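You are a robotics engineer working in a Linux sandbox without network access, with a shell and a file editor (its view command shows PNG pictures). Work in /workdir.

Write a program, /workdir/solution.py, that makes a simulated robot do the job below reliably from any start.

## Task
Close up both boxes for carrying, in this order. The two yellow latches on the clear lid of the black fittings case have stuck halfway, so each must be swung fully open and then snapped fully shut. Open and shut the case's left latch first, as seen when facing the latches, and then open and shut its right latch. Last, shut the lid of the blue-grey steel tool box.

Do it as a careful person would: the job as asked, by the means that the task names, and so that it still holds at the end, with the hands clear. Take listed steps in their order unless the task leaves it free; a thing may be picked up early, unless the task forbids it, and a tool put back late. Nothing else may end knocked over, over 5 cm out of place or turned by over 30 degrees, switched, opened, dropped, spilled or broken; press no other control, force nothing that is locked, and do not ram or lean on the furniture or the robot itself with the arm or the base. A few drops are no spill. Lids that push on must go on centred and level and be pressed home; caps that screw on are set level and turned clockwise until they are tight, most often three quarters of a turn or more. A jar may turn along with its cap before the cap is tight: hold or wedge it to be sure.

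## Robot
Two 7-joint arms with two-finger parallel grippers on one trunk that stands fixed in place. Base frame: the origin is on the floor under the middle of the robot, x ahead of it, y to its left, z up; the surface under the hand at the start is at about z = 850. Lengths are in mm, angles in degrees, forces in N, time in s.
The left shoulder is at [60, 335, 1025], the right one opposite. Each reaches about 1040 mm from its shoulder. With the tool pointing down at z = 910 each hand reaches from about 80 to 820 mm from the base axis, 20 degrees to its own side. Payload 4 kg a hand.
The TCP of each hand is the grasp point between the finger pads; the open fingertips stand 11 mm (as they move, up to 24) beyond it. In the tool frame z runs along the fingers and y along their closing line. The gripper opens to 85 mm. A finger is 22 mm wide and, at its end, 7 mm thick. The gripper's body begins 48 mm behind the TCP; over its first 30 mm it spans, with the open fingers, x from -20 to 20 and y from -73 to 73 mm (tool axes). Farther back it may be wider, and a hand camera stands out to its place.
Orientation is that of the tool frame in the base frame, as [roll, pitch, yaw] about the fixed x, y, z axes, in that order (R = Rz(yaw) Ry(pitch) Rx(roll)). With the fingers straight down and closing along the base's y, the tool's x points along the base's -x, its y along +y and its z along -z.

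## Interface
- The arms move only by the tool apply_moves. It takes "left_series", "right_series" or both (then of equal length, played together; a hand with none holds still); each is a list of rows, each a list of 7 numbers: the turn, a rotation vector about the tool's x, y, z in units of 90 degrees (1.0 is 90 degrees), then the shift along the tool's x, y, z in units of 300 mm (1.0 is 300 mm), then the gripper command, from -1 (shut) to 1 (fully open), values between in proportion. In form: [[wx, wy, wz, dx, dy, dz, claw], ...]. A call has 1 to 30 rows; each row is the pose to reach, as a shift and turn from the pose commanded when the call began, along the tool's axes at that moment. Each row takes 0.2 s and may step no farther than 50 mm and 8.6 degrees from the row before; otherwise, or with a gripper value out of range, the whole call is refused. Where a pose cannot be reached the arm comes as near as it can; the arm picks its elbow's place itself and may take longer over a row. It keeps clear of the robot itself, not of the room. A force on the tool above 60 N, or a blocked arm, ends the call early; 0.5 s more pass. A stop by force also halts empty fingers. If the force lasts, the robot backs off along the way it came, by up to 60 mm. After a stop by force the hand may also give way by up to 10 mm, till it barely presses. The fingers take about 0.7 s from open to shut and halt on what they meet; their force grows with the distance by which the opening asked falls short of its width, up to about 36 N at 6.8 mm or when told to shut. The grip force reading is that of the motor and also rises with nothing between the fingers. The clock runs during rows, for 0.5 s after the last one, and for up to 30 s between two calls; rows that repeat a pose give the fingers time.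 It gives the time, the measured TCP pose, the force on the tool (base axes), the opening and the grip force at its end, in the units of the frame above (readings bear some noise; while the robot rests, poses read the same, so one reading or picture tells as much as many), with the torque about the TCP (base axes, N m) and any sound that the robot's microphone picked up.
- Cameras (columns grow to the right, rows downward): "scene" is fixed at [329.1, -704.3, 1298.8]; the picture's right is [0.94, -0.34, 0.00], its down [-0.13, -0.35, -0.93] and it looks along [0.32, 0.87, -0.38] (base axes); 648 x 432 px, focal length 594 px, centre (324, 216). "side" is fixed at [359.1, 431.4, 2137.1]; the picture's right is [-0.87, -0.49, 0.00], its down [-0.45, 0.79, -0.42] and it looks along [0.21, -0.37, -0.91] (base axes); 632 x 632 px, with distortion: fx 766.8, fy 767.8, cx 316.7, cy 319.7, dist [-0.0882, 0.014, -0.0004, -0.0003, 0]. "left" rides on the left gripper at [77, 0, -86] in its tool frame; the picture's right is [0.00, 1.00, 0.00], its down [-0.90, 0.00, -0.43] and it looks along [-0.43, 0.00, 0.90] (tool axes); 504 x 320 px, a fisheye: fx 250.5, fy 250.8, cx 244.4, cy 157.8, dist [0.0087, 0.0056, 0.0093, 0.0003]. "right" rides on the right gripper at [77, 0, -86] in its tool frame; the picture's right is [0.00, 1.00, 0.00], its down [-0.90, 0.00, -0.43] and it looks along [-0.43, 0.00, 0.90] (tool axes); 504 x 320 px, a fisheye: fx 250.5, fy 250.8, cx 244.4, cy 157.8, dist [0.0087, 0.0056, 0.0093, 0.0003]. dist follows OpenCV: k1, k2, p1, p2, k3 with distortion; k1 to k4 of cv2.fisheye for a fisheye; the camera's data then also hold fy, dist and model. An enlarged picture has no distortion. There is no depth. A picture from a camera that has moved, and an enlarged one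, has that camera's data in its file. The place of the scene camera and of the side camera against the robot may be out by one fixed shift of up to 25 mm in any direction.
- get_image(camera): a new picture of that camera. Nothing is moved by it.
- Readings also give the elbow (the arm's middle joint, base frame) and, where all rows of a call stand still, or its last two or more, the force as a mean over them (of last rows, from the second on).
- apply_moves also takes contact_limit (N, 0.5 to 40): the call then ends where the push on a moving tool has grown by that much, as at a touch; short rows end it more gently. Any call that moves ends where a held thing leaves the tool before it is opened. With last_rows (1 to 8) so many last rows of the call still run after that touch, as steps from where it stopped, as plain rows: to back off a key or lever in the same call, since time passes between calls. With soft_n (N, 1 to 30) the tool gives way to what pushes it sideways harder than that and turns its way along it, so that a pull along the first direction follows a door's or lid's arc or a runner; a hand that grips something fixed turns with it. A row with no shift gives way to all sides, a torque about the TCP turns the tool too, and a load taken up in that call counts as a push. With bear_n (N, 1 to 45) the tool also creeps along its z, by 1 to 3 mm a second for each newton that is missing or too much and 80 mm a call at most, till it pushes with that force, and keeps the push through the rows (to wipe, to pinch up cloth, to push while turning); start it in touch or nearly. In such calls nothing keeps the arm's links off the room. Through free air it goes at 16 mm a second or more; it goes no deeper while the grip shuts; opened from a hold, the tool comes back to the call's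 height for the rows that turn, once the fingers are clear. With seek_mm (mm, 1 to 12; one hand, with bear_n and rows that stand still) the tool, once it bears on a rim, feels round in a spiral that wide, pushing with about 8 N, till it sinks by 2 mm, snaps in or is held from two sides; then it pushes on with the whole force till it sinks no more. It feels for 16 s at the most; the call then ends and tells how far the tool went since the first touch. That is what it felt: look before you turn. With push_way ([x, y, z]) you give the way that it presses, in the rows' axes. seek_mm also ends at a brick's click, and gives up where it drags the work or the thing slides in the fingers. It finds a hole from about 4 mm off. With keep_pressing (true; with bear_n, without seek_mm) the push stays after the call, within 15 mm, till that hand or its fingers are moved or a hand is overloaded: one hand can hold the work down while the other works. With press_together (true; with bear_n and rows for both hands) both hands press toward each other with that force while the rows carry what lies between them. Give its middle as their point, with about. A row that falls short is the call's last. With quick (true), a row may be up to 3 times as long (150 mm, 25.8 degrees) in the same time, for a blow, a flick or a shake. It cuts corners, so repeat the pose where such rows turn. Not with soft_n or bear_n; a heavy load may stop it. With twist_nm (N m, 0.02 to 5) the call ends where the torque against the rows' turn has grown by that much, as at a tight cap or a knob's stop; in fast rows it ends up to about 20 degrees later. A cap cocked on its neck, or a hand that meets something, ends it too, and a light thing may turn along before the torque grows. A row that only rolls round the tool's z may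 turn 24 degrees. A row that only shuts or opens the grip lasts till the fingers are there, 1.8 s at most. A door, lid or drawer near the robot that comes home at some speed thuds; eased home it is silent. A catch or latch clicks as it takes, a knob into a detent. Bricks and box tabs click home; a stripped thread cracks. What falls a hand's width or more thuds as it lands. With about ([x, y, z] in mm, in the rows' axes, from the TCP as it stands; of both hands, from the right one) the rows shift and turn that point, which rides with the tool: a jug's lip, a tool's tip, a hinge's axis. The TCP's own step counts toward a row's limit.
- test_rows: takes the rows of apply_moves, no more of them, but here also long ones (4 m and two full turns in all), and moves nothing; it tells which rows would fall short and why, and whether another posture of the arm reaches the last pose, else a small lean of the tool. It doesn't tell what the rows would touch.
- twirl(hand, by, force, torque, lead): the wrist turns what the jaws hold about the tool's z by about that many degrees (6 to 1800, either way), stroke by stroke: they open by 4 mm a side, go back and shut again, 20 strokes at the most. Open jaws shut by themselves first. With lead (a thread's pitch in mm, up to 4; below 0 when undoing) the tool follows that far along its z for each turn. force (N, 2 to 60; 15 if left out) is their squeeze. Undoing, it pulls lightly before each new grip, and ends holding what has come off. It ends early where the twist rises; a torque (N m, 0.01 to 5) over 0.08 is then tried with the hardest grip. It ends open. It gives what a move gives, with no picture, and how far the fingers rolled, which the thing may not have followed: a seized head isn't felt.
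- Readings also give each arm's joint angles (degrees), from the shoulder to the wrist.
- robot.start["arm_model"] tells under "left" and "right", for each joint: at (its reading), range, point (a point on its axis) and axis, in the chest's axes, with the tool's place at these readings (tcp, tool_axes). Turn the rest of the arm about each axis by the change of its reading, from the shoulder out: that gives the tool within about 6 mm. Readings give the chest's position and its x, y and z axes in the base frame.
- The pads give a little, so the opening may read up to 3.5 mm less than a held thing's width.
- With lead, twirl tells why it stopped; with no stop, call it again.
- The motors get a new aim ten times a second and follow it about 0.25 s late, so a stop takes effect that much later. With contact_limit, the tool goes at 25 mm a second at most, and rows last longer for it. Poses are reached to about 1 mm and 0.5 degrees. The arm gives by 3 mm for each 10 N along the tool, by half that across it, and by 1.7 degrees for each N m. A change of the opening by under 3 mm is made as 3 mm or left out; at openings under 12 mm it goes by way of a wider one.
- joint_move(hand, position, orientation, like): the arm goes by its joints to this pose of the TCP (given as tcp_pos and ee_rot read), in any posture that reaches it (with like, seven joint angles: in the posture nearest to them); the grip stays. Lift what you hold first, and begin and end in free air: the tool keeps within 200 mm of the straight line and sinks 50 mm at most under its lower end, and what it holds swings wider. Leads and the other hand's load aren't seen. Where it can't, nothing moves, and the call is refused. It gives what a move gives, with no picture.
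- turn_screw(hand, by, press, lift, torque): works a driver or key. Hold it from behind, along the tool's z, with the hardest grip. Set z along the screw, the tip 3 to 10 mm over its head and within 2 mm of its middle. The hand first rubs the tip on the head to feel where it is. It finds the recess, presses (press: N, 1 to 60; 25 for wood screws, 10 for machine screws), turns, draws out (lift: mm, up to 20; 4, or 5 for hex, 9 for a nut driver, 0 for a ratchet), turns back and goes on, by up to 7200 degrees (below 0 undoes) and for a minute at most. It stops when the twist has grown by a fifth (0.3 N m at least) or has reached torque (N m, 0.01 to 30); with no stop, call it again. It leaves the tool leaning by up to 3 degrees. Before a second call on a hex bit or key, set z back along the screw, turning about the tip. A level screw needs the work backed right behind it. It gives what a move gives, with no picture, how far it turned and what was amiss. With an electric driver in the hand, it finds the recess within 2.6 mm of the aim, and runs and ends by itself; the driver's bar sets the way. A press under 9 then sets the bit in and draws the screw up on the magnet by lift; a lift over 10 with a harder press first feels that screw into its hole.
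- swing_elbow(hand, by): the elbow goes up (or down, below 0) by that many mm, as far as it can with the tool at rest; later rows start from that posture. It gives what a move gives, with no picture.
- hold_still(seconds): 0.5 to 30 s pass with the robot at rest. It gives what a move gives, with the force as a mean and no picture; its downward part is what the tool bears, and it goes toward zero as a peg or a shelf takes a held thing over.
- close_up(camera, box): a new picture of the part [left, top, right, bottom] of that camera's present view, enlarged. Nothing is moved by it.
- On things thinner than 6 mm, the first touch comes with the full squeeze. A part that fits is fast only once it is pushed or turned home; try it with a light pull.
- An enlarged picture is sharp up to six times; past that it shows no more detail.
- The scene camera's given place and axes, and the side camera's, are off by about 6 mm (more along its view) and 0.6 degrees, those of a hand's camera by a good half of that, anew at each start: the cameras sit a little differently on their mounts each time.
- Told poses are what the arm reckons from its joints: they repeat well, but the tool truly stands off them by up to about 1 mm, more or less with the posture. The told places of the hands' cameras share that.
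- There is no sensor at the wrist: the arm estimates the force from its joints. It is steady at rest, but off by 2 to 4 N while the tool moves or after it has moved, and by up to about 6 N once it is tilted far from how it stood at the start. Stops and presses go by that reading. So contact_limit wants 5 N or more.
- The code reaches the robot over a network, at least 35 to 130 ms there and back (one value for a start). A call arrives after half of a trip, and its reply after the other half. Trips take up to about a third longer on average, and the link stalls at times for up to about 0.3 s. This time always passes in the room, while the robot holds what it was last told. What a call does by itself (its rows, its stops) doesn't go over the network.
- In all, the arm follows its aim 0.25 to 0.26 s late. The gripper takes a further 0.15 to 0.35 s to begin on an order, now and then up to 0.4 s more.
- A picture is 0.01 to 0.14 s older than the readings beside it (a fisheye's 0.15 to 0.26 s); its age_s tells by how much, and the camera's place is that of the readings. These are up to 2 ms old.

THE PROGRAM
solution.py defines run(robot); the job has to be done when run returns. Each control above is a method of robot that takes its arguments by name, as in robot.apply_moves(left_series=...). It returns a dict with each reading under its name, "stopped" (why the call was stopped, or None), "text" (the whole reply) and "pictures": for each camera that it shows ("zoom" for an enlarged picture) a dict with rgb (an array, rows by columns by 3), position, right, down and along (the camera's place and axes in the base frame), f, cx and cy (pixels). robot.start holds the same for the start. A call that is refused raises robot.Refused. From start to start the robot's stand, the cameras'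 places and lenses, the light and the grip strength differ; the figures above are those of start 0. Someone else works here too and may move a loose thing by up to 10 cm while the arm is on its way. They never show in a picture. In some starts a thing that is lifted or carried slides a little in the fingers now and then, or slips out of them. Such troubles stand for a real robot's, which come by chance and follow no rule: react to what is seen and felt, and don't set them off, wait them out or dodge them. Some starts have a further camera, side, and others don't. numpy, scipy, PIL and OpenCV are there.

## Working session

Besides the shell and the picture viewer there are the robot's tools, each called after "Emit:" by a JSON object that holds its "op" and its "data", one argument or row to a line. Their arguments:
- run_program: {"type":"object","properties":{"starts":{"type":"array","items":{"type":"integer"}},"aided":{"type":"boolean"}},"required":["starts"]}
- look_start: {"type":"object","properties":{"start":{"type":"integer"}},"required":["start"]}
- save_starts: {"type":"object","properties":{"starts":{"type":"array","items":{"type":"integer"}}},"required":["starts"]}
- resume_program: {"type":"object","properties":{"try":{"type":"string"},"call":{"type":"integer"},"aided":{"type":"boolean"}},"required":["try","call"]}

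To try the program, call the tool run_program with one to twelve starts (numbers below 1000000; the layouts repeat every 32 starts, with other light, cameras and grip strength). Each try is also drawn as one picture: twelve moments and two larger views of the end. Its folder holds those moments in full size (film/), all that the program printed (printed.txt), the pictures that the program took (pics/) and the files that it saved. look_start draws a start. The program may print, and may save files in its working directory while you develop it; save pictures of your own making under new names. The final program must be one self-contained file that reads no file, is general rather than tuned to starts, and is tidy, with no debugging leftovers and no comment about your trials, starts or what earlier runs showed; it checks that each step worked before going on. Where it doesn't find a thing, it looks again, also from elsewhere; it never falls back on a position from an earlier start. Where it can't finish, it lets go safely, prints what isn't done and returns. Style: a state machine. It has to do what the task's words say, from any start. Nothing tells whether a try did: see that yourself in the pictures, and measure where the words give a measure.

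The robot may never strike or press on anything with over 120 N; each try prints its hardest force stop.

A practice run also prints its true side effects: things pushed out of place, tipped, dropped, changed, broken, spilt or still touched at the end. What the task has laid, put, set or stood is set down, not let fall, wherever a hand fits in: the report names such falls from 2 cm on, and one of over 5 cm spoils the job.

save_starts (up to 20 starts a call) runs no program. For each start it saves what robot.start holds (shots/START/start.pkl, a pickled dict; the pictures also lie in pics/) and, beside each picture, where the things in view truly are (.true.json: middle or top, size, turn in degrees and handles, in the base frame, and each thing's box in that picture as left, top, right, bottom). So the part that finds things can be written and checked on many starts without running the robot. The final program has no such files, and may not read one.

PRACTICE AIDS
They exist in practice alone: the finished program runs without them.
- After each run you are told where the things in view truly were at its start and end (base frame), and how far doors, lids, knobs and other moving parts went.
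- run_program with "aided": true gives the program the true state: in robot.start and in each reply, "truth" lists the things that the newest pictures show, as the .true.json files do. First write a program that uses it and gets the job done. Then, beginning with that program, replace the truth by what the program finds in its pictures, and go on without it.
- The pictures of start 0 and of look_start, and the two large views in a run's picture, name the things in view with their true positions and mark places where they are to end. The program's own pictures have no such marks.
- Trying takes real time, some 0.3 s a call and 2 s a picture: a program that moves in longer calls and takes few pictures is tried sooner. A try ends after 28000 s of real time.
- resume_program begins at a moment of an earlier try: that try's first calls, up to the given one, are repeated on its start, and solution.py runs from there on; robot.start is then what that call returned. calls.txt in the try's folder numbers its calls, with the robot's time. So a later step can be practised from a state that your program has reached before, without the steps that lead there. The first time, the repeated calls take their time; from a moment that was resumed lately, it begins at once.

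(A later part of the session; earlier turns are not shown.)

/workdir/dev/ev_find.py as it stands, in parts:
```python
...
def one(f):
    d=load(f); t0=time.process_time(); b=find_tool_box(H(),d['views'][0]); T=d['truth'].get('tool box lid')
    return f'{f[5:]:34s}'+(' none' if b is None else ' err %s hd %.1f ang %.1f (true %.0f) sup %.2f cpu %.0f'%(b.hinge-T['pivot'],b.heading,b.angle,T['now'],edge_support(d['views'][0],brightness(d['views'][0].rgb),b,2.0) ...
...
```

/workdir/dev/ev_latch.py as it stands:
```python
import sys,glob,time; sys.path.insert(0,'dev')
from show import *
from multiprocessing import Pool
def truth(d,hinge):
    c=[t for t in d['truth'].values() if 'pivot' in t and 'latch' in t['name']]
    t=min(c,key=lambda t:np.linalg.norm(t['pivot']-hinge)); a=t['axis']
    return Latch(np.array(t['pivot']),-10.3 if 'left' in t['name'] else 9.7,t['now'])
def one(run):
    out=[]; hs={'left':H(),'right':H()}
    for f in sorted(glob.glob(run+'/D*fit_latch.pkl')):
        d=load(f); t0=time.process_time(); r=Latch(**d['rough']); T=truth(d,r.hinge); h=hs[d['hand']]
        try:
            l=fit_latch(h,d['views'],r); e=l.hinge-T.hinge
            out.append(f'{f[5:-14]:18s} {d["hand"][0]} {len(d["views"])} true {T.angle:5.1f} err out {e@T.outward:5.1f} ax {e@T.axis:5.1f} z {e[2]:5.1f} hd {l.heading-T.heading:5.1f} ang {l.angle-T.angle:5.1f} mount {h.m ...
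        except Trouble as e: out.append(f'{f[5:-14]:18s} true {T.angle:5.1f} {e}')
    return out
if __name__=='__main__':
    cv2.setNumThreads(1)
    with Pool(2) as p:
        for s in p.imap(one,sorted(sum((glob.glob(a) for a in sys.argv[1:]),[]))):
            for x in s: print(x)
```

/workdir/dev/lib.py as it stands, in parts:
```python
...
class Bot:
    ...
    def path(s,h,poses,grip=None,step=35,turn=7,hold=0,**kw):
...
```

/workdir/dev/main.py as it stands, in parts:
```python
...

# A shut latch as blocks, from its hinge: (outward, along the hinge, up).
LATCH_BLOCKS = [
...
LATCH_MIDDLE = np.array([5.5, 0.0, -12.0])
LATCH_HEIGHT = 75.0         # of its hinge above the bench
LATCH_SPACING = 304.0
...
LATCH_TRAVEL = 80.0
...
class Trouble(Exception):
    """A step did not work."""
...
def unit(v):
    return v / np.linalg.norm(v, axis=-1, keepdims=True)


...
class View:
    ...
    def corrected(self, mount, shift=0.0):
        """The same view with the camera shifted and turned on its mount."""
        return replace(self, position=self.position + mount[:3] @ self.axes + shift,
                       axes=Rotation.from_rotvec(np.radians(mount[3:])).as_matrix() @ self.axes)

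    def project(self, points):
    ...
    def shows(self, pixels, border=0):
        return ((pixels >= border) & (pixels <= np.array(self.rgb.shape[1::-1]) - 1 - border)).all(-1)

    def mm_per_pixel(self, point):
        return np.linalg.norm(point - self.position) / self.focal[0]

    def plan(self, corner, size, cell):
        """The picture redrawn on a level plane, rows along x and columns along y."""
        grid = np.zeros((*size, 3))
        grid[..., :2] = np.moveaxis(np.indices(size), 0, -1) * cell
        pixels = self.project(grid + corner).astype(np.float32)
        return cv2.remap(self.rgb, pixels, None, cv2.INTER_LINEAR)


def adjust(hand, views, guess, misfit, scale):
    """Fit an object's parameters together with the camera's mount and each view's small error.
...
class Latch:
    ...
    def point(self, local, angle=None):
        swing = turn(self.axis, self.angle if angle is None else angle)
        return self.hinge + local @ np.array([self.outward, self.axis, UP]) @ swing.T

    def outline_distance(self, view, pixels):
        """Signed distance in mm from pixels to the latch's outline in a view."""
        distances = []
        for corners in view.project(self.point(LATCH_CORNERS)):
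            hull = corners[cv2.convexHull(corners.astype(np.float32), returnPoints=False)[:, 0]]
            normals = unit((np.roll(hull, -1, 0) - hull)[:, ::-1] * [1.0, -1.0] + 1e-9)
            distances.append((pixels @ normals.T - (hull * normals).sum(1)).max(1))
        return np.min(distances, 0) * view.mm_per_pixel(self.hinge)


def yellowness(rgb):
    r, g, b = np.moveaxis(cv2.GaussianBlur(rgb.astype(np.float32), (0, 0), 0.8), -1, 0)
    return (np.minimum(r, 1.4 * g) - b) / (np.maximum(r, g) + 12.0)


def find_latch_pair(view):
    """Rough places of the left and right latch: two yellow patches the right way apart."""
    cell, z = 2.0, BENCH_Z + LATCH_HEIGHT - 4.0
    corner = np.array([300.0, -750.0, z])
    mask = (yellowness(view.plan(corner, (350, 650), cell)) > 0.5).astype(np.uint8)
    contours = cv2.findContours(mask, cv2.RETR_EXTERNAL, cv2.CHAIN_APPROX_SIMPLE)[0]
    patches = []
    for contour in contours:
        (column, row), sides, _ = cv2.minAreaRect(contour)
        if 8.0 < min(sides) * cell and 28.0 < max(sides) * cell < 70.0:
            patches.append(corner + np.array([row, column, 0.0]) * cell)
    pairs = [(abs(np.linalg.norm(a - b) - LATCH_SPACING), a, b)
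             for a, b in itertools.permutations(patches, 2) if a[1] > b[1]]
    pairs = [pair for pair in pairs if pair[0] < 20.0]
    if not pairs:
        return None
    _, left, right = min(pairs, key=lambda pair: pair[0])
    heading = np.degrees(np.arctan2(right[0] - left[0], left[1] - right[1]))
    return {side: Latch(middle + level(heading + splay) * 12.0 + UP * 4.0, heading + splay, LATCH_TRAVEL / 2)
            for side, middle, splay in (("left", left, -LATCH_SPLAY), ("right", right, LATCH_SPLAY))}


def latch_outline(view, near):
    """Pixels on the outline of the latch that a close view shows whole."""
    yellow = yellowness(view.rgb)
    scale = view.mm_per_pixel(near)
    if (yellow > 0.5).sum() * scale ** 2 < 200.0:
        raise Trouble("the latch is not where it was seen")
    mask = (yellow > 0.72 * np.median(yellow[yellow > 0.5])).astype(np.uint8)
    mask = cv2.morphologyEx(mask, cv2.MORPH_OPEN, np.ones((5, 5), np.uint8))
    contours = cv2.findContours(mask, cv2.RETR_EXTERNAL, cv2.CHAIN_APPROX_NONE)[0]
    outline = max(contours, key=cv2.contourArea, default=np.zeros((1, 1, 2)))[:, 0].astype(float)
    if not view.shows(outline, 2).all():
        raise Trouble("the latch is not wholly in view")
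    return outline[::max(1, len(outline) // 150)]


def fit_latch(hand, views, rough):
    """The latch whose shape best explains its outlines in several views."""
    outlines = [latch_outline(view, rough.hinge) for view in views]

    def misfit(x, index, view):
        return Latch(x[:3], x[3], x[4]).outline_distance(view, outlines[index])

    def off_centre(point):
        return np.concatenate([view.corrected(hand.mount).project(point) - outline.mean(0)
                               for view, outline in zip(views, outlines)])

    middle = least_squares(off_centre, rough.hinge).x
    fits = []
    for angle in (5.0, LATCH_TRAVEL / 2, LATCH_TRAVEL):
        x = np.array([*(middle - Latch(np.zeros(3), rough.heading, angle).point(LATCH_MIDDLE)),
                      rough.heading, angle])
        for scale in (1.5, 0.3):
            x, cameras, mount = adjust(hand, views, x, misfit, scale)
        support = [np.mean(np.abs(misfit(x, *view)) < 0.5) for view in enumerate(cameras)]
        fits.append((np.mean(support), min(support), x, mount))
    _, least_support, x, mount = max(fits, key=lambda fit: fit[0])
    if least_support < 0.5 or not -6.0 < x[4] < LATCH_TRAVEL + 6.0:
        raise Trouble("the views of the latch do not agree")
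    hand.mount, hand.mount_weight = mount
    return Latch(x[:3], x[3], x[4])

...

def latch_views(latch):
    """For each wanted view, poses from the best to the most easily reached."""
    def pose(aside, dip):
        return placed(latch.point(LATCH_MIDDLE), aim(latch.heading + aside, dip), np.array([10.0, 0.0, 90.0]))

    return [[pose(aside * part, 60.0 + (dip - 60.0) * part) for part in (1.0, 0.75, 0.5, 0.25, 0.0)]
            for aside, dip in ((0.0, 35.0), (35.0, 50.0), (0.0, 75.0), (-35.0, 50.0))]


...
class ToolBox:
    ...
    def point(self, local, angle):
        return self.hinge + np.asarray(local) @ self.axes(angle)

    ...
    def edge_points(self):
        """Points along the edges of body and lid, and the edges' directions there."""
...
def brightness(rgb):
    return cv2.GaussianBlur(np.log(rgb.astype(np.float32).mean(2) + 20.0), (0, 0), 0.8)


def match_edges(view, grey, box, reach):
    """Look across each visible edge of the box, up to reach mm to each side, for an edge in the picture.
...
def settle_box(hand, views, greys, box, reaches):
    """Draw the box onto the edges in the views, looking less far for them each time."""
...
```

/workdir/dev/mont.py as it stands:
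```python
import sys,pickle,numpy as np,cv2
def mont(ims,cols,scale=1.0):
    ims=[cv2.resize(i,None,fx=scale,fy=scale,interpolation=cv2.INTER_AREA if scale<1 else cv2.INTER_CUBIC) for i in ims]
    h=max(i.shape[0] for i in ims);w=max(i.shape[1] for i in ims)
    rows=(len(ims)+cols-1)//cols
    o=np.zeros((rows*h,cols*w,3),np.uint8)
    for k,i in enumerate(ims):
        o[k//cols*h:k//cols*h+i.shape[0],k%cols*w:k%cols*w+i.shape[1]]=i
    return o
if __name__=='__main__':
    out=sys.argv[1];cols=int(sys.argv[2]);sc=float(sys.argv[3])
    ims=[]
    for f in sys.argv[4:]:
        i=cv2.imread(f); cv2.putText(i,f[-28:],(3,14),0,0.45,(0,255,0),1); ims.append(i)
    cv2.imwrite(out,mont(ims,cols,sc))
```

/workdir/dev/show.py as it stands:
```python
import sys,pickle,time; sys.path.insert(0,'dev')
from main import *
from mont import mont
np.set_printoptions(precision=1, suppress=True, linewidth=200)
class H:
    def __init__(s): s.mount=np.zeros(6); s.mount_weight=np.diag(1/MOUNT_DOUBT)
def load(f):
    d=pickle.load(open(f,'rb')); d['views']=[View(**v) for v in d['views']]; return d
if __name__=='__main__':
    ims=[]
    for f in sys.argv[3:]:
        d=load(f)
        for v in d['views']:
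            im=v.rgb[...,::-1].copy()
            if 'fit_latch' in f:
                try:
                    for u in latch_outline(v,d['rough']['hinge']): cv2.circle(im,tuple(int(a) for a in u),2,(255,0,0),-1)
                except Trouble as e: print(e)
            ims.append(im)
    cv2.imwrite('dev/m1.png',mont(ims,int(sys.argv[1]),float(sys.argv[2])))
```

View /workdir/dev/m1.png

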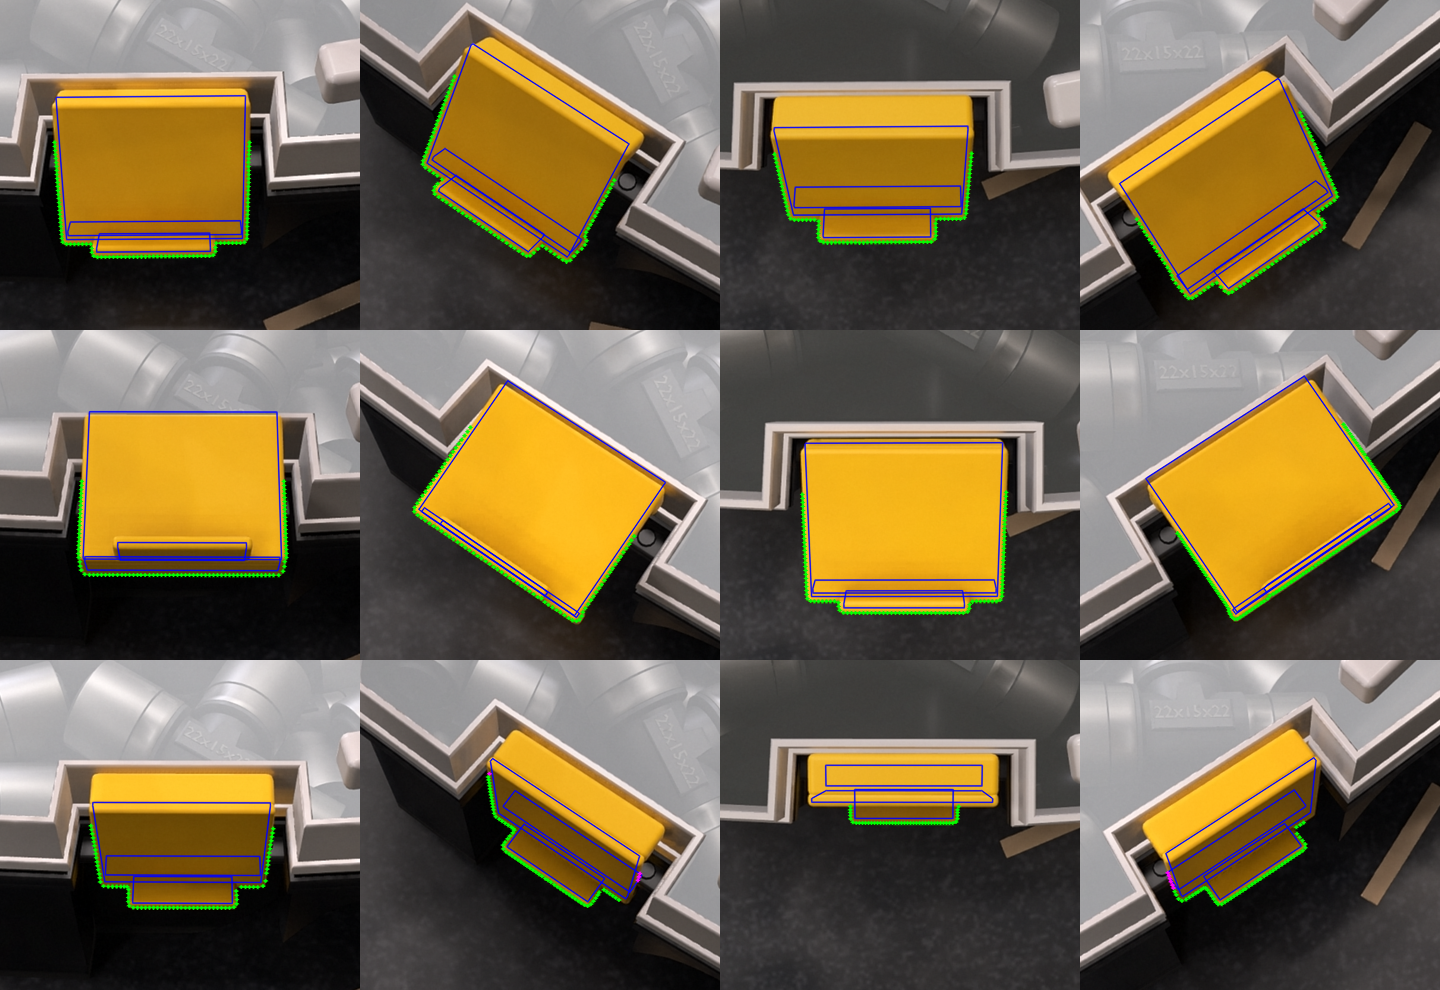

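```bash
cd /workdir; python3 - <<'E'
import re
s=open('dev/main.py').read()
a=s.index('# A shut latch as blocks'); b=s.index('LATCH_HEIGHT =')
s=s[:a]+'''# A shut latch as blocks with rounded edges, from its hinge: (outward, along the hinge, up).
LATCH_ROUNDING = 1.0
LATCH_BLOCKS = [
    ((5.1, 8.0), (-20.0, 20.0), (-29.7, 4.0)),          # plate
    ((-3.0, 8.0), (-20.0, 20.0), (1.0, 4.0)),           # top flange
    ((-0.9, 8.0), (-20.0, 20.0), (-29.7, -26.8)),       # hook
    ((5.1, 13.9), (-13.0, 13.0), (-29.7, -26.8)),       # finger lip
]
LATCH_CORNERS = np.array([list(itertools.product(*block))
                          for block in np.array(LATCH_BLOCKS) + [LATCH_ROUNDING, -LATCH_ROUNDING]])
LATCH_MIDDLE = np.array([5.5, 0.0, -12.0])
'''+s[b:]
a=s.index('    def outline_distance'); b=s.index('def find_latch_pair')
s=s[:a]+'''    def outline_distance(self, view, pixels):
        """Signed distance in mm from pixels to the latch's outline in a view."""
        distances = []
        for corners in view.project(self.point(LATCH_CORNERS)):
            hull = corners[cv2.convexHull(corners.astype(np.float32), returnPoints=False)[:, 0]]
            sides, offsets = np.roll(hull, -1, 0) - hull, pixels[:, None] - hull
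            part = np.clip((offsets * sides).sum(-1) / ((sides ** 2).sum(1) + 1e-9), 0.0, 1.0)
            distance = np.linalg.norm(offsets - part[..., None] * sides, axis=-1).min(1)
            inside = (offsets[..., 0] * sides[:, 1] < offsets[..., 1] * sides[:, 0]).all(1)
            distances.append(np.where(inside, -distance, distance))
        return np.min(distances, 0) * view.mm_per_pixel(self.hinge) - LATCH_ROUNDING

    def off_the_hinge(self, view, pixels):
        """The pixels that lie clear of the hinge, where the latch's colour glows on the case."""
        a, b = view.project(np.array([self.hinge, self.hinge + self.axis]))
        across = unit(b - a)[::-1] * [1.0, -1.0]
        return pixels[np.abs((pixels - a) @ across) * view.mm_per_pixel(self.hinge) > 8.0]


def yellowness(rgb):
    """How much more green than blue each pixel holds than grey does, against the yellowest in the picture."""
    r, g, b = np.moveaxis(cv2.GaussianBlur(rgb.astype(np.float32), (0, 0), 0.8), -1, 0)
    grey = r - b < 0.35 * r
    yellow = np.minimum(r, g) - b * (g[grey].sum() + 1.0) / (b[grey].sum() + 1.0)
    strong = yellow[yellow > max(40.0, 0.5 * yellow.max())]
    return yellow / (np.median(strong) if len(strong) else np.inf)


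'''+s[b:]
a=s.index('def latch_outline'); b=s.index('def latch_views')
s=s[:a]+'''def latch_outline(view, near):
    """The middle of the latch that a close view shows whole, and points where its outline is sharp."""
    yellow = yellowness(view.rgb)
    mask = cv2.morphologyEx((yellow > 0.36).astype(np.uint8), cv2.MORPH_OPEN, np.ones((5, 5), np.uint8))
    contours = cv2.findContours(mask, cv2.RETR_EXTERNAL, cv2.CHAIN_APPROX_NONE)[0]
    contour = max(contours, key=cv2.contourArea, default=None)
    if contour is None or cv2.contourArea(contour) * view.mm_per_pixel(near) ** 2 < 200.0:
        raise Trouble("the latch is not where it was seen")
    pixels = contour[:, 0].astype(float)
    if not view.shows(pixels, 2).all():
        raise Trouble("the latch is not wholly in view")
    outward = unit((np.roll(pixels, -4, 0) - np.roll(pixels, 4, 0))[:, ::-1] * [-1.0, 1.0] + 1e-9)
    offsets = np.arange(-5.0, 5.1, 0.5)
    across = pixels[:, None] + outward[:, None] * offsets[:, None]
    profile = map_coordinates(yellow, [across[..., 1], across[..., 0]], order=1, mode="nearest")
    fall = np.maximum(-np.diff(profile), 0.0) ** 2 + 1e-12
    edge = pixels + outward * (fall @ (offsets[:-1] + 0.25) / fall.sum(1))[:, None]
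    sharp = profile[:, -2:].mean(1) < 0.2 * profile[:, :2].mean(1)
    return pixels.mean(0), edge[sharp][::max(1, len(pixels) // 150)]


def fit_latch(hand, views, rough):
    """The latch whose shape best explains its outlines in several views."""
    middles, outlines = zip(*(latch_outline(view, rough.hinge) for view in views))
    first_cameras = [view.corrected(hand.mount) for view in views]
    middle = least_squares(lambda point: np.ravel([camera.project(point) for camera in first_cameras])
                           - np.ravel(middles), rough.hinge).x

    def settle(angle):
        latch = Latch(middle - Latch(np.zeros(3), rough.heading, angle).point(LATCH_MIDDLE), rough.heading, angle)
        used = outlines
        for scale in (1.5, 0.5, 0.2):
            x, cameras, mount = adjust(
                hand, views, [*latch.hinge, latch.heading, latch.angle],
                lambda x, index, view: Latch(x[:3], x[3], x[4]).outline_distance(view, used[index]), scale)
            latch = Latch(x[:3], x[3], x[4])
            used = [latch.off_the_hinge(*pair) for pair in zip(cameras, outlines)]
        misses = [np.abs(latch.outline_distance(*pair)) for pair in zip(cameras, used)]
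        return np.mean([np.sum(miss < 0.25) / (len(miss) + 3.0) for miss in misses]), latch, mount

    support, latch, mount = max(map(settle, (5.0, LATCH_TRAVEL / 2, LATCH_TRAVEL)), key=lambda fit: fit[0])
    if support < 0.75 or not -4.0 < latch.angle < LATCH_TRAVEL + 4.0:
        raise Trouble("the views of the latch do not agree")
    hand.mount, hand.mount_weight = mount
    hand.support = support
    return latch


def latch_is_there(view, latch):
    """Whether the yellow in a view lies on the latch as it was measured."""
    rows, columns = np.nonzero(yellowness(view.rgb)[::4, ::4] > 0.6)
    if len(rows) * (4 * view.mm_per_pixel(latch.hinge)) ** 2 < 200.0:
        return False
    return np.mean(latch.outline_distance(view, 4.0 * np.column_stack([columns, rows])) < 1.5) > 0.93


'''+s[b:]
open('dev/main.py','w').write(s)
s=open('dev/ev_latch.py').read()
s=s.replace("mount {h.mount} cpu","mount {h.mount[:3]} sup {getattr(h,\"support\",0):.2f} cpu")
open('dev/ev_latch.py','w').write(s)
E
OMP_NUM_THREADS=1 python3 dev/ev_latch.py 'runs/010*' 'runs/011*' 'runs/020*'
```

```text
010_start2/D02     r 4 true  40.0 err out  -0.5 ax  -0.3 z   0.8 hd  -0.4 ang  -0.8 mount [-0.5 -4.5  5.7] sup 0.97 cpu 4
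010_start2/D04     r 4 true  79.8 err out  -0.8 ax  -0.9 z   0.3 hd  -0.3 ang  -0.5 mount [-0.1 -4.7  6.5] sup 0.96 cpu 5
010_start2/D06     r 4 true  -0.0 err out  -1.1 ax  -0.6 z  -0.8 hd  -0.3 ang   0.2 mount [-0.1 -4.3  6.3] sup 0.92 cpu 7
010_start2/D08     r 4 true  39.7 err out  -0.8 ax  -1.3 z   0.1 hd   0.1 ang  -0.6 mount [-0.1 -4.5  6.3] sup 0.97 cpu 3
010_start2/D10     r 4 true  79.9 err out  -1.2 ax  -1.4 z   0.7 hd   0.1 ang  -0.6 mount [-0.1 -4.8  6.2] sup 0.96 cpu 5
010_start2/D12     r 4 true  -0.0 err out  -1.1 ax  -1.3 z  -0.7 hd   0.5 ang   0.1 mount [-0.1 -4.5  6.2] sup 0.93 cpu 6
011_start1/D02     r 4 true  40.0 err out   0.9 ax  -0.0 z  -0.6 hd  -0.4 ang  -0.9 mount [ 1.1 -0.3 -6.7] sup 0.97 cpu 5
011_start1/D04     r 4 true  79.9 err out   0.3 ax  -0.2 z   0.1 hd  -0.4 ang  -0.5 mount [ 1.3 -0.4 -7.5] sup 0.96 cpu 6
011_start1/D06     r 4 true  -0.0 err out   0.5 ax  -0.1 z  -0.5 hd  -0.5 ang   0.3 mount [ 1.5 -0.2 -7.7] sup 0.92 cpu 5
011_start1/D08     r 4 true  39.7 err out   0.9 ax   0.1 z   0.2 hd  -0.0 ang  -0.5 mount [ 1.7 -0.4 -7.8] sup 0.97 cpu 3
011_start1/D10     r 4 true  79.9 err out   0.5 ax   0.7 z   0.3 hd  -0.2 ang  -0.1 mount [ 1.8 -0.5 -7.7] sup 0.97 cpu 5
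011_start1/D12     r 4 true  -0.0 err out   0.9 ax   0.5 z  -0.1 hd  -0.2 ang   0.3 mount [ 1.8 -0.3 -7.8] sup 0.92 cpu 6
011_start3/D02     r 4 true  40.0 err out  -0.7 ax   0.8 z  -0.3 hd  -0.3 ang  -0.7 mount [-0.5 -1.3 -0.5] sup 0.97 cpu 4
011_start3/D04     r 2 true  79.8 err out  -1.5 ax   0.6 z  -0.1 hd  -0.3 ang  -0.4 mount [-0.4 -1.3 -0.6] sup 0.95 cpu 2
011_start3/D06     r 4 true  -0.0 err out  -0.9 ax   0.8 z  -1.0 hd  -0.3 ang   0.0 mount [-0.7 -0.8 -0.6] sup 0.92 cpu 7
011_start3/D08     r 4 true  39.6 err out  -1.4 ax   0.5 z  -0.2 hd   0.2 ang  -0.6 mount [-0.7 -1.2 -0.6] sup 0.97 cpu 3
011_start3/D10     r 4 true  79.9 err out  -1.3 ax   0.3 z  -0.3 hd   0.2 ang  -0.4 mount [-0.6 -1.4 -0.3] sup 0.97 cpu 6
011_start3/D12     r 4 true  -0.0 err out  -2.1 ax   0.0 z  -1.5 hd   0.8 ang   0.1 mount [-0.5 -1.3 -0.5] sup 0.89 cpu 6
011_start4/D02     r 4 true  40.0 err out   0.2 ax   1.1 z   0.8 hd   0.3 ang  -0.8 mount [-0.4 -1.7  5. ] sup 0.97 cpu 4
011_start4/D04     r 4 true  79.8 err out   0.0 ax   1.4 z   0.4 hd   0.3 ang  -0.1 mount [-0.6 -1.7  5.7] sup 0.96 cpu 4
011_start4/D06     r 4 true  -0.0 err out  -0.2 ax   1.4 z  -0.4 hd  -0.7 ang   0.0 mount [-0.7 -1.4  5.5] sup 0.93 cpu 5
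011_start4/D08     r 4 true  39.6 err out  -0.9 ax   1.2 z   0.2 hd  -0.2 ang  -0.7 mount [-0.9 -1.6  5.5] sup 0.97 cpu 3
011_start4/D10     r 4 true  79.9 err out  -1.2 ax   2.0 z   0.4 hd  -0.2 ang  -0.2 mount [-1.  -1.7  5.6] sup 0.96 cpu 5
011_start4/D12     r 4 true  -0.0 err out  -0.6 ax   1.7 z  -0.2 hd  -0.1 ang   0.2 mount [-0.9 -1.5  5.4] sup 0.93 cpu 6
011_start5/D02     r 4 true  40.0 err out   0.0 ax  -1.6 z   0.6 hd  -0.1 ang  -0.8 mount [ 1.9 -0.3  2.7] sup 0.97 cpu 4
011_start5/D04     r 4 true  79.8 err out  -0.4 ax  -1.3 z   0.2 hd  -0.0 ang  -0.2 mount [ 1.7 -0.4  3.4] sup 0.96 cpu 5
011_start5/D06     r 4 true  -0.0 err out  -0.8 ax  -1.5 z  -0.8 hd  -0.4 ang   0.1 mount [1.6 0.1 3.2] sup 0.93 cpu 6
011_start5/D08     r 4 true  39.6 err out   0.6 ax  -0.5 z   0.2 hd   0.1 ang  -0.7 mount [1.6 0.1 3.3] sup 0.97 cpu 3
011_start5/D10     r 4 true  80.0 err out   0.6 ax  -0.4 z   0.2 hd   0.1 ang  -0.2 mount [1.5 0.1 3.5] sup 0.97 cpu 5
011_start5/D12     r 4 true  -0.0 err out   0.1 ax  -1.4 z  -0.7 hd   0.6 ang  -0.0 mount [1.6 0.4 3.4] sup 0.94 cpu 6
011_start6/D02     r 4 true  40.0 err out   0.5 ax   2.3 z  -1.0 hd  -0.1 ang  -0.8 mount [ 4.3 -0.1 -3.9] sup 0.97 cpu 4
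011_start6/D04     r 4 true  79.8 err out   0.2 ax   2.5 z  -0.9 hd   0.0 ang  -0.5 mount [ 4.3 -0.3 -3.2] sup 0.97 cpu 5
011_start6/D06     r 4 true   7.4 err out   0.4 ax   2.5 z  -1.7 hd  -1.4 ang   0.0 mount [ 4.1 -0.2 -3.6] sup 0.96 cpu 6
011_start6/D08     r 4 true   7.4 err out   0.6 ax   2.6 z  -1.9 hd  -2.9 ang   0.0 mount [ 4.1 -0.1 -3.7] sup 0.96 cpu 5
011_start6/D10     r 4 true   7.5 err out  -0.1 ax   2.2 z  -1.8 hd  -4.4 ang   0.0 mount [ 4.  -0.1 -3.8] sup 0.95 cpu 4
011_start6/D12     r 4 true  -0.0 err out   0.3 ax   2.7 z  -2.1 hd  -5.2 ang   0.0 mount [ 4.  0. -4.] sup 0.94 cpu 7
011_start6/D14     r 4 true  39.2 err out  -2.0 ax   2.3 z  -0.6 hd  -4.7 ang  -0.5 mount [ 3.9 -0.2 -4.1] sup 0.97 cpu 3
011_start6/D16     r 4 true  80.0 err out  -1.0 ax   2.2 z   0.0 hd  -4.7 ang  -0.4 mount [ 3.9 -0.2 -4.2] sup 0.96 cpu 6
011_start6/D18     r 4 true  -0.0 err out  -0.9 ax   2.2 z  -1.1 hd  -4.0 ang   0.0 mount [ 3.9 -0.1 -4.5] sup 0.95 cpu 5
011_start7/D02     r 4 true  40.0 err out   2.0 ax  -0.3 z   0.2 hd  -0.7 ang  -0.6 mount [ 0.3  4.2 -5.6] sup 0.97 cpu 5
011_start7/D04     r 4 true  79.8 err out   1.3 ax   0.1 z   0.3 hd  -0.7 ang  -0.3 mount [ 0.3  3.9 -5.1] sup 0.97 cpu 5
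011_start7/D06     r 4 true  -0.0 err out   2.0 ax   0.0 z  -0.7 hd  -1.4 ang   0.1 mount [ 0.2  4.4 -5.3] sup 0.92 cpu 5
011_start7/D08     r 4 true  39.6 err out   2.1 ax   1.3 z   0.3 hd  -0.8 ang  -0.5 mount [ 0.2  4.3 -5.4] sup 0.97 cpu 3
011_start7/D10     r 4 true  80.0 err out   0.5 ax   1.5 z   1.1 hd  -0.8 ang  -0.3 mount [ 0.2  4.2 -5.3] sup 0.92 cpu 6
011_start7/D12     r 4 true  -0.0 err out   0.9 ax   1.5 z  -0.6 hd  -0.2 ang   0.1 mount [ 0.2  4.4 -5.4] sup 0.95 cpu 5
020_start4/D02     r 4 true  40.0 err out   0.3 ax   1.2 z   0.5 hd   0.3 ang  -0.7 mount [-0.5 -1.5  5.3] sup 0.97 cpu 3
020_start4/D04     r 4 true  79.8 err out  -0.2 ax   1.2 z   0.4 hd   0.3 ang  -0.5 mount [-0.6 -1.9  5.9] sup 0.96 cpu 4
020_start4/D06     r 4 true  -0.0 err out  -0.0 ax   1.3 z  -0.3 hd   0.2 ang   0.2 mount [-0.7 -1.7  5.4] sup 0.92 cpu 7
020_start4/D08     r 4 true  39.5 err out  -0.3 ax   1.2 z   0.4 hd   0.7 ang  -0.7 mount [-0.9 -1.8  5.3] sup 0.97 cpu 3
020_start4/D10     r 4 true  79.9 err out  -0.4 ax   1.3 z   0.5 hd   0.7 ang  -0.4 mount [-1.  -1.9  5.4] sup 0.95 cpu 6
020_start4/D12     r 4 true  -0.0 err out  -0.5 ax   1.3 z   0.1 hd   0.6 ang   0.3 mount [-0.9 -1.7  5.3] sup 0.92 cpu 5
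020_start6/D02     r 4 true  40.0 err out   0.4 ax   2.6 z  -1.2 hd  -0.1 ang  -0.8 mount [ 3.9 -0.1 -3.8] sup 0.97 cpu 4
020_start6/D04     r 4 true  79.9 err out  -0.2 ax   3.1 z  -1.0 hd  -0.0 ang  -0.6 mount [ 4.1 -0.3 -2.9] sup 0.96 cpu 4
020_start6/D06     r 4 true  -0.0 err out  -0.6 ax   2.2 z  -2.5 hd   0.0 ang   0.1 mount [ 4.  -0.  -3.5] sup 0.93 cpu 5
020_start6/D08     r 4 true  39.5 err out  -1.2 ax   2.1 z  -1.6 hd   0.4 ang  -0.5 mount [ 4.2 -0.5 -3.7] sup 0.97 cpu 3
020_start6/D10     r 4 true  79.9 err out  -1.6 ax   1.3 z  -0.8 hd   0.5 ang  -0.4 mount [ 4.2 -0.6 -3.5] sup 0.97 cpu 4
020_start6/D12     r 4 true  -0.0 err out  -1.9 ax   1.3 z  -2.7 hd   0.5 ang   0.1 mount [ 4.4 -0.5 -3.7] sup 0.94 cpu 6
020_start7/D02     r 4 true  40.0 err out   2.0 ax  -0.3 z   0.2 hd  -0.7 ang  -0.6 mount [ 0.3  4.3 -5.5] sup 0.97 cpu 4
020_start7/D04     r 4 true  79.8 err out   1.9 ax  -0.2 z   0.1 hd  -0.6 ang  -0.4 mount [ 0.3  4.2 -4.7] sup 0.96 cpu 5
020_start7/D06     r 4 true  -0.0 err out   2.1 ax  -0.3 z  -0.8 hd  -0.7 ang   0.2 mount [ 0.2  4.4 -5.2] sup 0.93 cpu 5
020_start7/D08     r 4 true  39.5 err out   2.3 ax   0.9 z   0.1 hd  -0.2 ang  -0.7 mount [ 0.2  4.4 -5.2] sup 0.97 cpu 5
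020_start7/D10     r 4 true  80.0 err out   1.6 ax   1.3 z   0.9 hd  -0.2 ang  -0.3 mount [ 0.2  4.2 -5.1] sup 0.93 cpu 5
020_start7/D12     r 4 true  -0.0 err out   2.1 ax   1.1 z  -0.6 hd  -0.2 ang   0.3 mount [ 0.2  4.5 -5.2] sup 0.93 cpu 5
```

```bash
cd /workdir; cat > dev/ev_pair.py <<'E'
import sys,glob; sys.path.insert(0,'dev')
from ev_latch import *
ims=[]
for f in sorted(sum((glob.glob(a+'/D*pair.pkl') for a in sys.argv[1:]),[])):
    d=load(f); v=d['views'][0]; p=find_latch_pair(v)
    pl=v.plan(np.array([300.,-750,921]),(350,650),2.0); y=yellowness(pl); im=pl[::-1,::-1,::-1].copy(); im[(y>0.5)[::-1,::-1]]=(255,0,0); ims.append(im)
    if p is None: print(f,'none'); continue
    print(f[5:],[(p[s].hinge-d['truth'][s+' case latch']['pivot'],round(p[s].heading,1),d['truth'][s+' case latch']['now']) for s in p if s+' case latch' in d['truth']])
cv2.imwrite('dev/m1.png',mont(ims[:12],3,0.7))
for f in sorted(sum((glob.glob(a+'/D*latch_is_there.pkl') for a in sys.argv[1:]),[])):
    d=load(f); v=d['views'][0]; L=Latch(**d['obj'])
    rows, columns = np.nonzero(yellowness(v.rgb)[::4, ::4] > 0.6)
    ims.append(v.rgb)
E
python3 dev/ev_pair.py 'runs/010*' 'runs/011*' 'runs/020*'
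```

```text
010_start2/D01_pair.pkl [(array([-4.2,  2.8,  0. ]), np.float64(-10.5), 40.0), (array([-4.9, -2. ,  0. ]), np.float64(9.5), 40.0)]
010_start2/D07_pair.pkl [(array([6.1, 2.6, 0. ]), np.float64(-12.3), -0.0), (array([-4.1, -2.4,  0. ]), np.float64(7.7), 39.7)]
011_start1/D01_pair.pkl [(array([-2.2, -6.2,  0. ]), np.float64(-10.4), 40.0), (array([-2.2,  1. ,  0. ]), np.float64(9.6), 40.0)]
011_start1/D07_pair.pkl [(array([ 4. , -4.4,  0. ]), np.float64(-11.4), -0.0), (array([-1.1,  0.8,  0. ]), np.float64(8.6), 39.7)]
011_start3/D01_pair.pkl [(array([0.8, 2.8, 0. ]), np.float64(-10.4), 40.0), (array([0.8, 3. , 0. ]), np.float64(9.6), 40.0)]
011_start3/D07_pair.pkl [(array([11.3,  2. ,  0. ]), np.float64(-12.4), -0.0), (array([0.9, 2.6, 0. ]), np.float64(7.6), 39.6)]
011_start4/D01_pair.pkl [(array([-2.2,  9. ,  0. ]), np.float64(-9.6), 40.0), (array([1.8, 4.2, 0. ]), np.float64(10.4), 40.0)]
011_start4/D07_pair.pkl [(array([5.4, 9.8, 0. ]), np.float64(-12.0), -0.0), (array([1.9, 3.7, 0. ]), np.float64(8.0), 39.6)]
011_start5/D01_pair.pkl [(array([-0.7,  5.3,  0. ]), np.float64(-10.3), 40.0), (array([-0.2,  3. ,  0. ]), np.float64(9.7), 40.0)]
011_start5/D07_pair.pkl [(array([5.2, 6.5, 0. ]), np.float64(-11.4), -0.0), (array([0.9, 4.8, 0. ]), np.float64(8.6), 39.6)]
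011_start6/D01_pair.pkl [(array([-2.5,  9.2,  0. ]), np.float64(-10.3), 40.0), (array([-2.2, 13. ,  0. ]), np.float64(9.7), 40.0)]
011_start6/D13_pair.pkl [(array([4.8, 8.8, 0. ]), np.float64(-16.6), -0.0), (array([-0. , 13.7,  0. ]), np.float64(3.4), 39.2)]
011_start7/D01_pair.pkl [(array([ 2.7, -1.8,  0. ]), np.float64(-10.4), 40.0), (array([2.8, 2. , 0. ]), np.float64(9.6), 40.0)]
011_start7/D07_pair.pkl [(array([12.2, -2.5,  0. ]), np.float64(-12.8), -0.0), (array([2.9, 2.5, 0. ]), np.float64(7.2), 39.6)]
020_start4/D01_pair.pkl [(array([-2.3,  8.1,  0. ]), np.float64(-9.8), 40.0), (array([0.8, 3.1, 0. ]), np.float64(10.2), 40.0)]
020_start4/D07_pair.pkl [(array([4.3, 9. , 0. ]), np.float64(-10.8), -0.0), (array([1.8, 4.9, 0. ]), np.float64(9.2), 39.5)]
020_start6/D01_pair.pkl [(array([-2.1, 10.1,  0. ]), np.float64(-10.0), 40.0), (array([-0.2, 13.1,  0. ]), np.float64(10.0), 40.0)]
020_start6/D07_pair.pkl [(array([4.6, 5.1, 0. ]), np.float64(-11.1), -0.0), (array([-0.1, 12.9,  0. ]), np.float64(8.9), 39.5)]
020_start7/D01_pair.pkl [(array([ 5.8, -2.3,  0. ]), np.float64(-11.0), 40.0), (array([2.9, 1.9, 0. ]), np.float64(9.0), 40.0)]
020_start7/D07_pair.pkl [(array([13.8, -1.8,  0. ]), np.float64(-12.3), -0.0), (array([3.9, 1.6, 0. ]), np.float64(7.7), 39.5)]
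```

View /workdir/dev/m1.png

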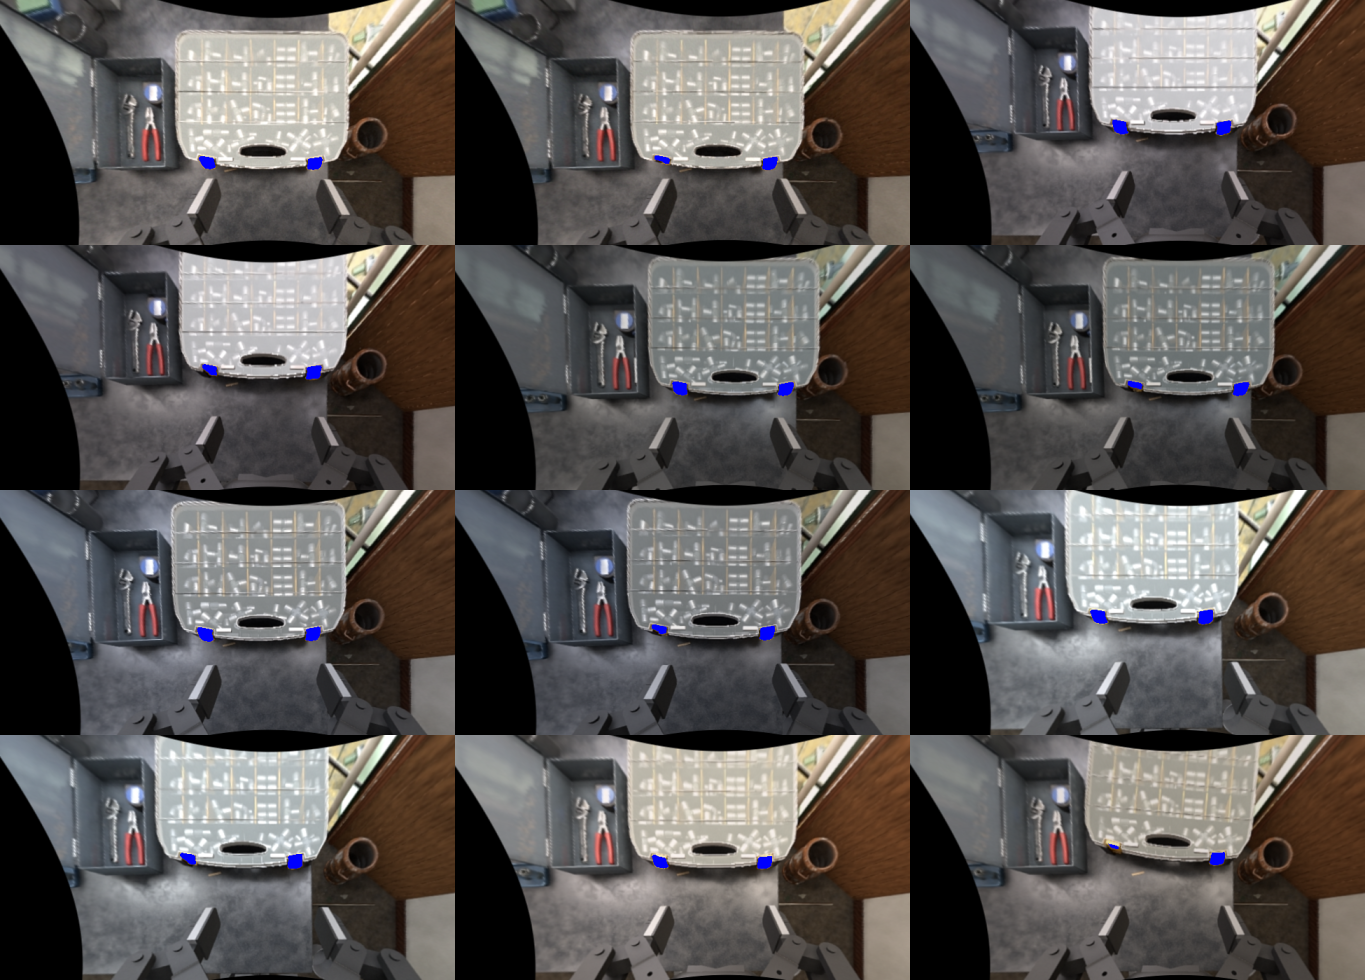

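```bash
cd /workdir; cat > dev/t6.py <<'E'
import sys,glob; sys.path.insert(0,'dev')
from show import *
ims=[]
for f in sys.argv[1:]:
    d=load(f); T=d['truth']['tool box lid']; a=T['axis']; B=ToolBox(np.array(T['pivot']),np.degrees(np.arctan2(-a[1],-a[0])),T['now'])
    greys=[brightness(v.rgb) for v in d['views']]
    h=H(); b,sup,m=settle_box(h,d['views'],greys,B,(10,6,4,2.5,1.5)); print(f,b.hinge-B.hinge,'%.1f %.1f'%(b.heading,b.angle),np.array(sup)*100,m[0])
    for v,g in zip(d['views'],greys):
        c=v.corrected(m[0]); ch,px,ac,st=match_edges(c,g,b,1.5)
        im=cv2.convertScaleAbs(v.rgb[...,::-1],alpha=1.3)
        for p,s in zip(c.project(b.edge_points()[0][ch]),st): cv2.circle(im,tuple(int(a*16) for a in p),24,(0,int(255*s),int(255*(1-s))),-1,cv2.LINE_AA,4)
        ims.append(im)
cv2.imwrite('dev/m1.png',mont(ims,3,1.0))
E
python3 dev/t6.py runs/011_start1/D1[46]_fit_tool_box.pkl runs/020_start7/D14_fit_tool_box.pkl
```

```text
runs/011_start1/D14_fit_tool_box.pkl [-2.5  0.9  1. ] 1.7 105.3 [76.9 77.1 78.4] [-2.1  1.4  0.9  0.3  0.1 -0.1]
runs/011_start1/D16_fit_tool_box.pkl [-1.2 -0.1  0.5] 1.9 0.1 [73.1 69.9 76. ] [-2.2  0.3  3.2  0.5  0.1 -0. ]Traceback (most recent call last):
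  File "/workdir/dev/t6.py", line 5, in <module>
    d=load(f); T=d['truth']['tool box lid']; a=T['axis']; B=ToolBox(np.array(T['pivot']),np.degrees(np.arctan2(-a[1],-a[0])),T['now'])
  File "/workdir/dev/show.py", line 8, in load
    d=pickle.load(open(f,'rb')); d['views']=[View(**v) for v in d['views']]; return d
                  ~~~~^^^^^^^^
FileNotFoundError: [Errno 2] No such file or directory: 'runs/020_start7/D14_fit_tool_box.pkl'
```

View /workdir/dev/m1.png

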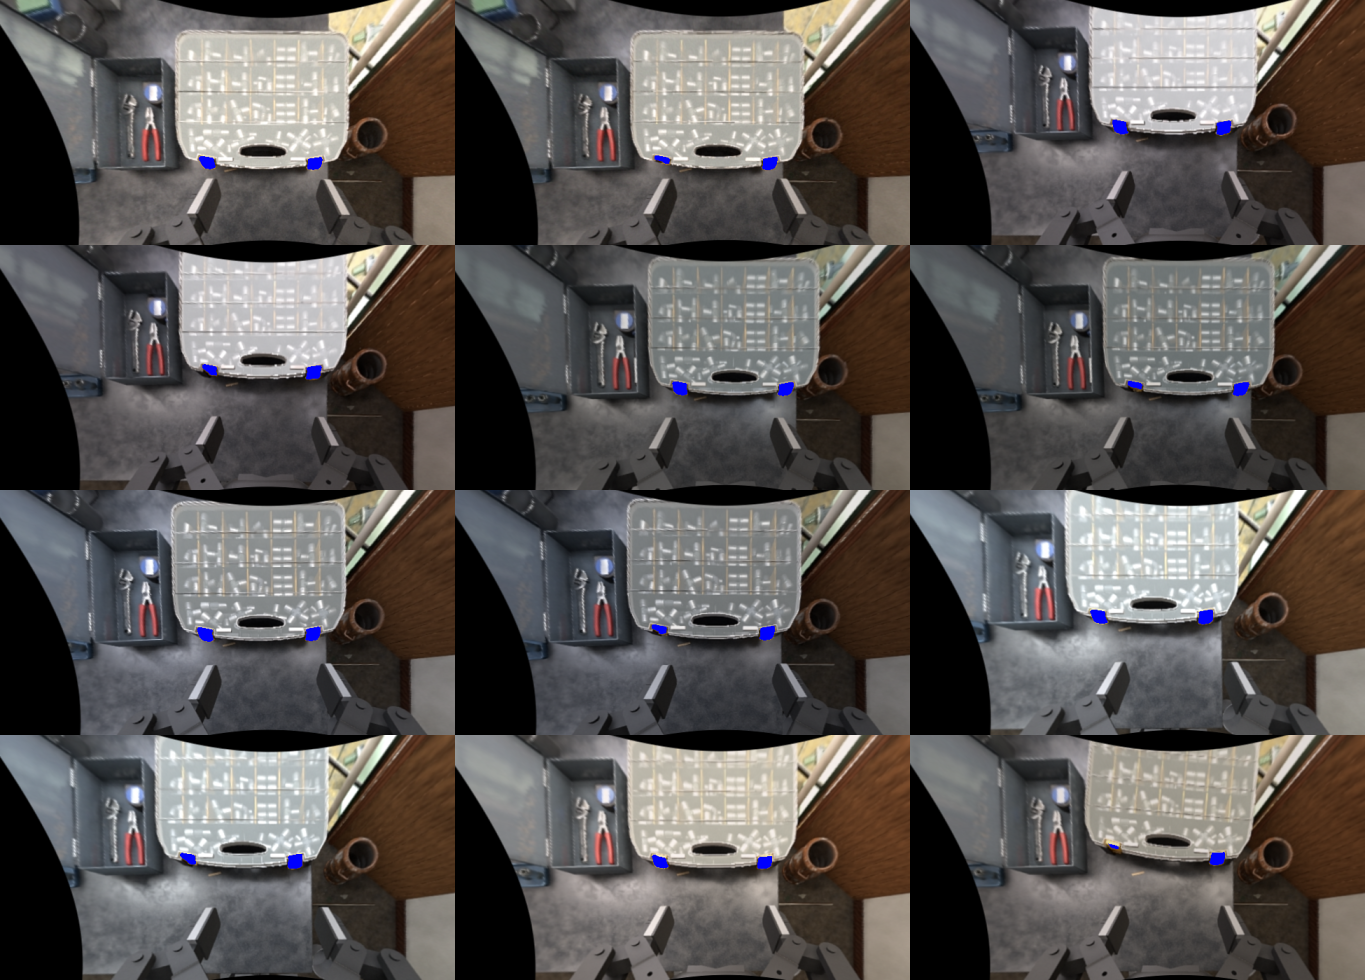

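```bash
cd /workdir; ls runs/*/D*box*.pkl | sed 's/runs.//' | tr '\n' ' '; python3 dev/t6.py runs/011_start1/D1[46]_fit_tool_box.pkl $(ls runs/020_start7/D*_fit_tool_box.pkl | head -1)
```

```text
010_start2/D13_findbox.pkl 010_start2/D14_fit_tool_box.pkl 010_start2/D15_box_is_there.pkl 010_start2/D16_fit_tool_box.pkl 011_start1/D13_findbox.pkl 011_start1/D14_fit_tool_box.pkl 011_start1/D15_box_is_there.pkl 011_start1/D16_fit_tool_box.pkl 011_start3/D13_findbox.pkl 011_start3/D14_fit_tool_box.pkl 011_start3/D15_box_is_there.pkl 011_start3/D16_fit_tool_box.pkl 011_start4/D13_findbox.pkl 011_start4/D14_fit_tool_box.pkl 011_start4/D15_box_is_there.pkl 011_start4/D16_fit_tool_box.pkl 011_start5/D13_findbox.pkl 011_start5/D14_fit_tool_box.pkl 011_start5/D15_box_is_there.pkl 011_start5/D16_fit_tool_box.pkl 011_start6/D19_findbox.pkl 011_start6/D20_fit_tool_box.pkl 011_start6/D21_box_is_there.pkl 011_start6/D22_fit_tool_box.pkl 011_start7/D13_findbox.pkl 011_start7/D14_fit_tool_box.pkl 011_start7/D15_box_is_there.pkl 011_start7/D16_fit_tool_box.pkl 014_start6/D17_findbox.pkl 014_start6/D18_fit_tool_box.pkl 014_start6/D19_box_is_there.pkl 014_start6/D20_fit_tool_box.pkl 020_start4/D13_findbox.pkl 020_start4/D14_fit_tool_box.pkl 020_start4/D15_box_is_there.pkl 020_start4/D16_findbox.pkl 020_start4/D17_fit_tool_box.pkl 020_start6/D13_findbox.pkl 020_start6/D14_fit_tool_box.pkl 020_start6/D15_box_is_there.pkl 020_start6/D16_fit_tool_box.pkl 020_start7/D13_findbox.pkl 020_start7/D14_findbox.pkl 020_start7/D15_findbox.pkl 020_start7/D16_fit_tool_box.pkl 020_start7/D17_box_is_there.pkl 020_start7/D18_fit_tool_box.pkl runs/011_start1/D14_fit_tool_box.pkl [-2.5  0.9  1. ] 1.7 105.3 [76.9 77.1 78.4] [-2.1  1.4  0.9  0.3  0.1 -0.1]
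runs/011_start1/D16_fit_tool_box.pkl [-1.2 -0.1  0.5] 1.9 0.1 [73.1 69.9 76. ] [-2.2  0.3  3.2  0.5  0.1 -0. ]
runs/020_start7/D16_fit_tool_box.pkl [-2.6  0.2 -0.4] 1.4 104.9 [78.6 77.1 76.7] [-4.2  1.5 -5.3  0.1  0.1 -0.1]
```

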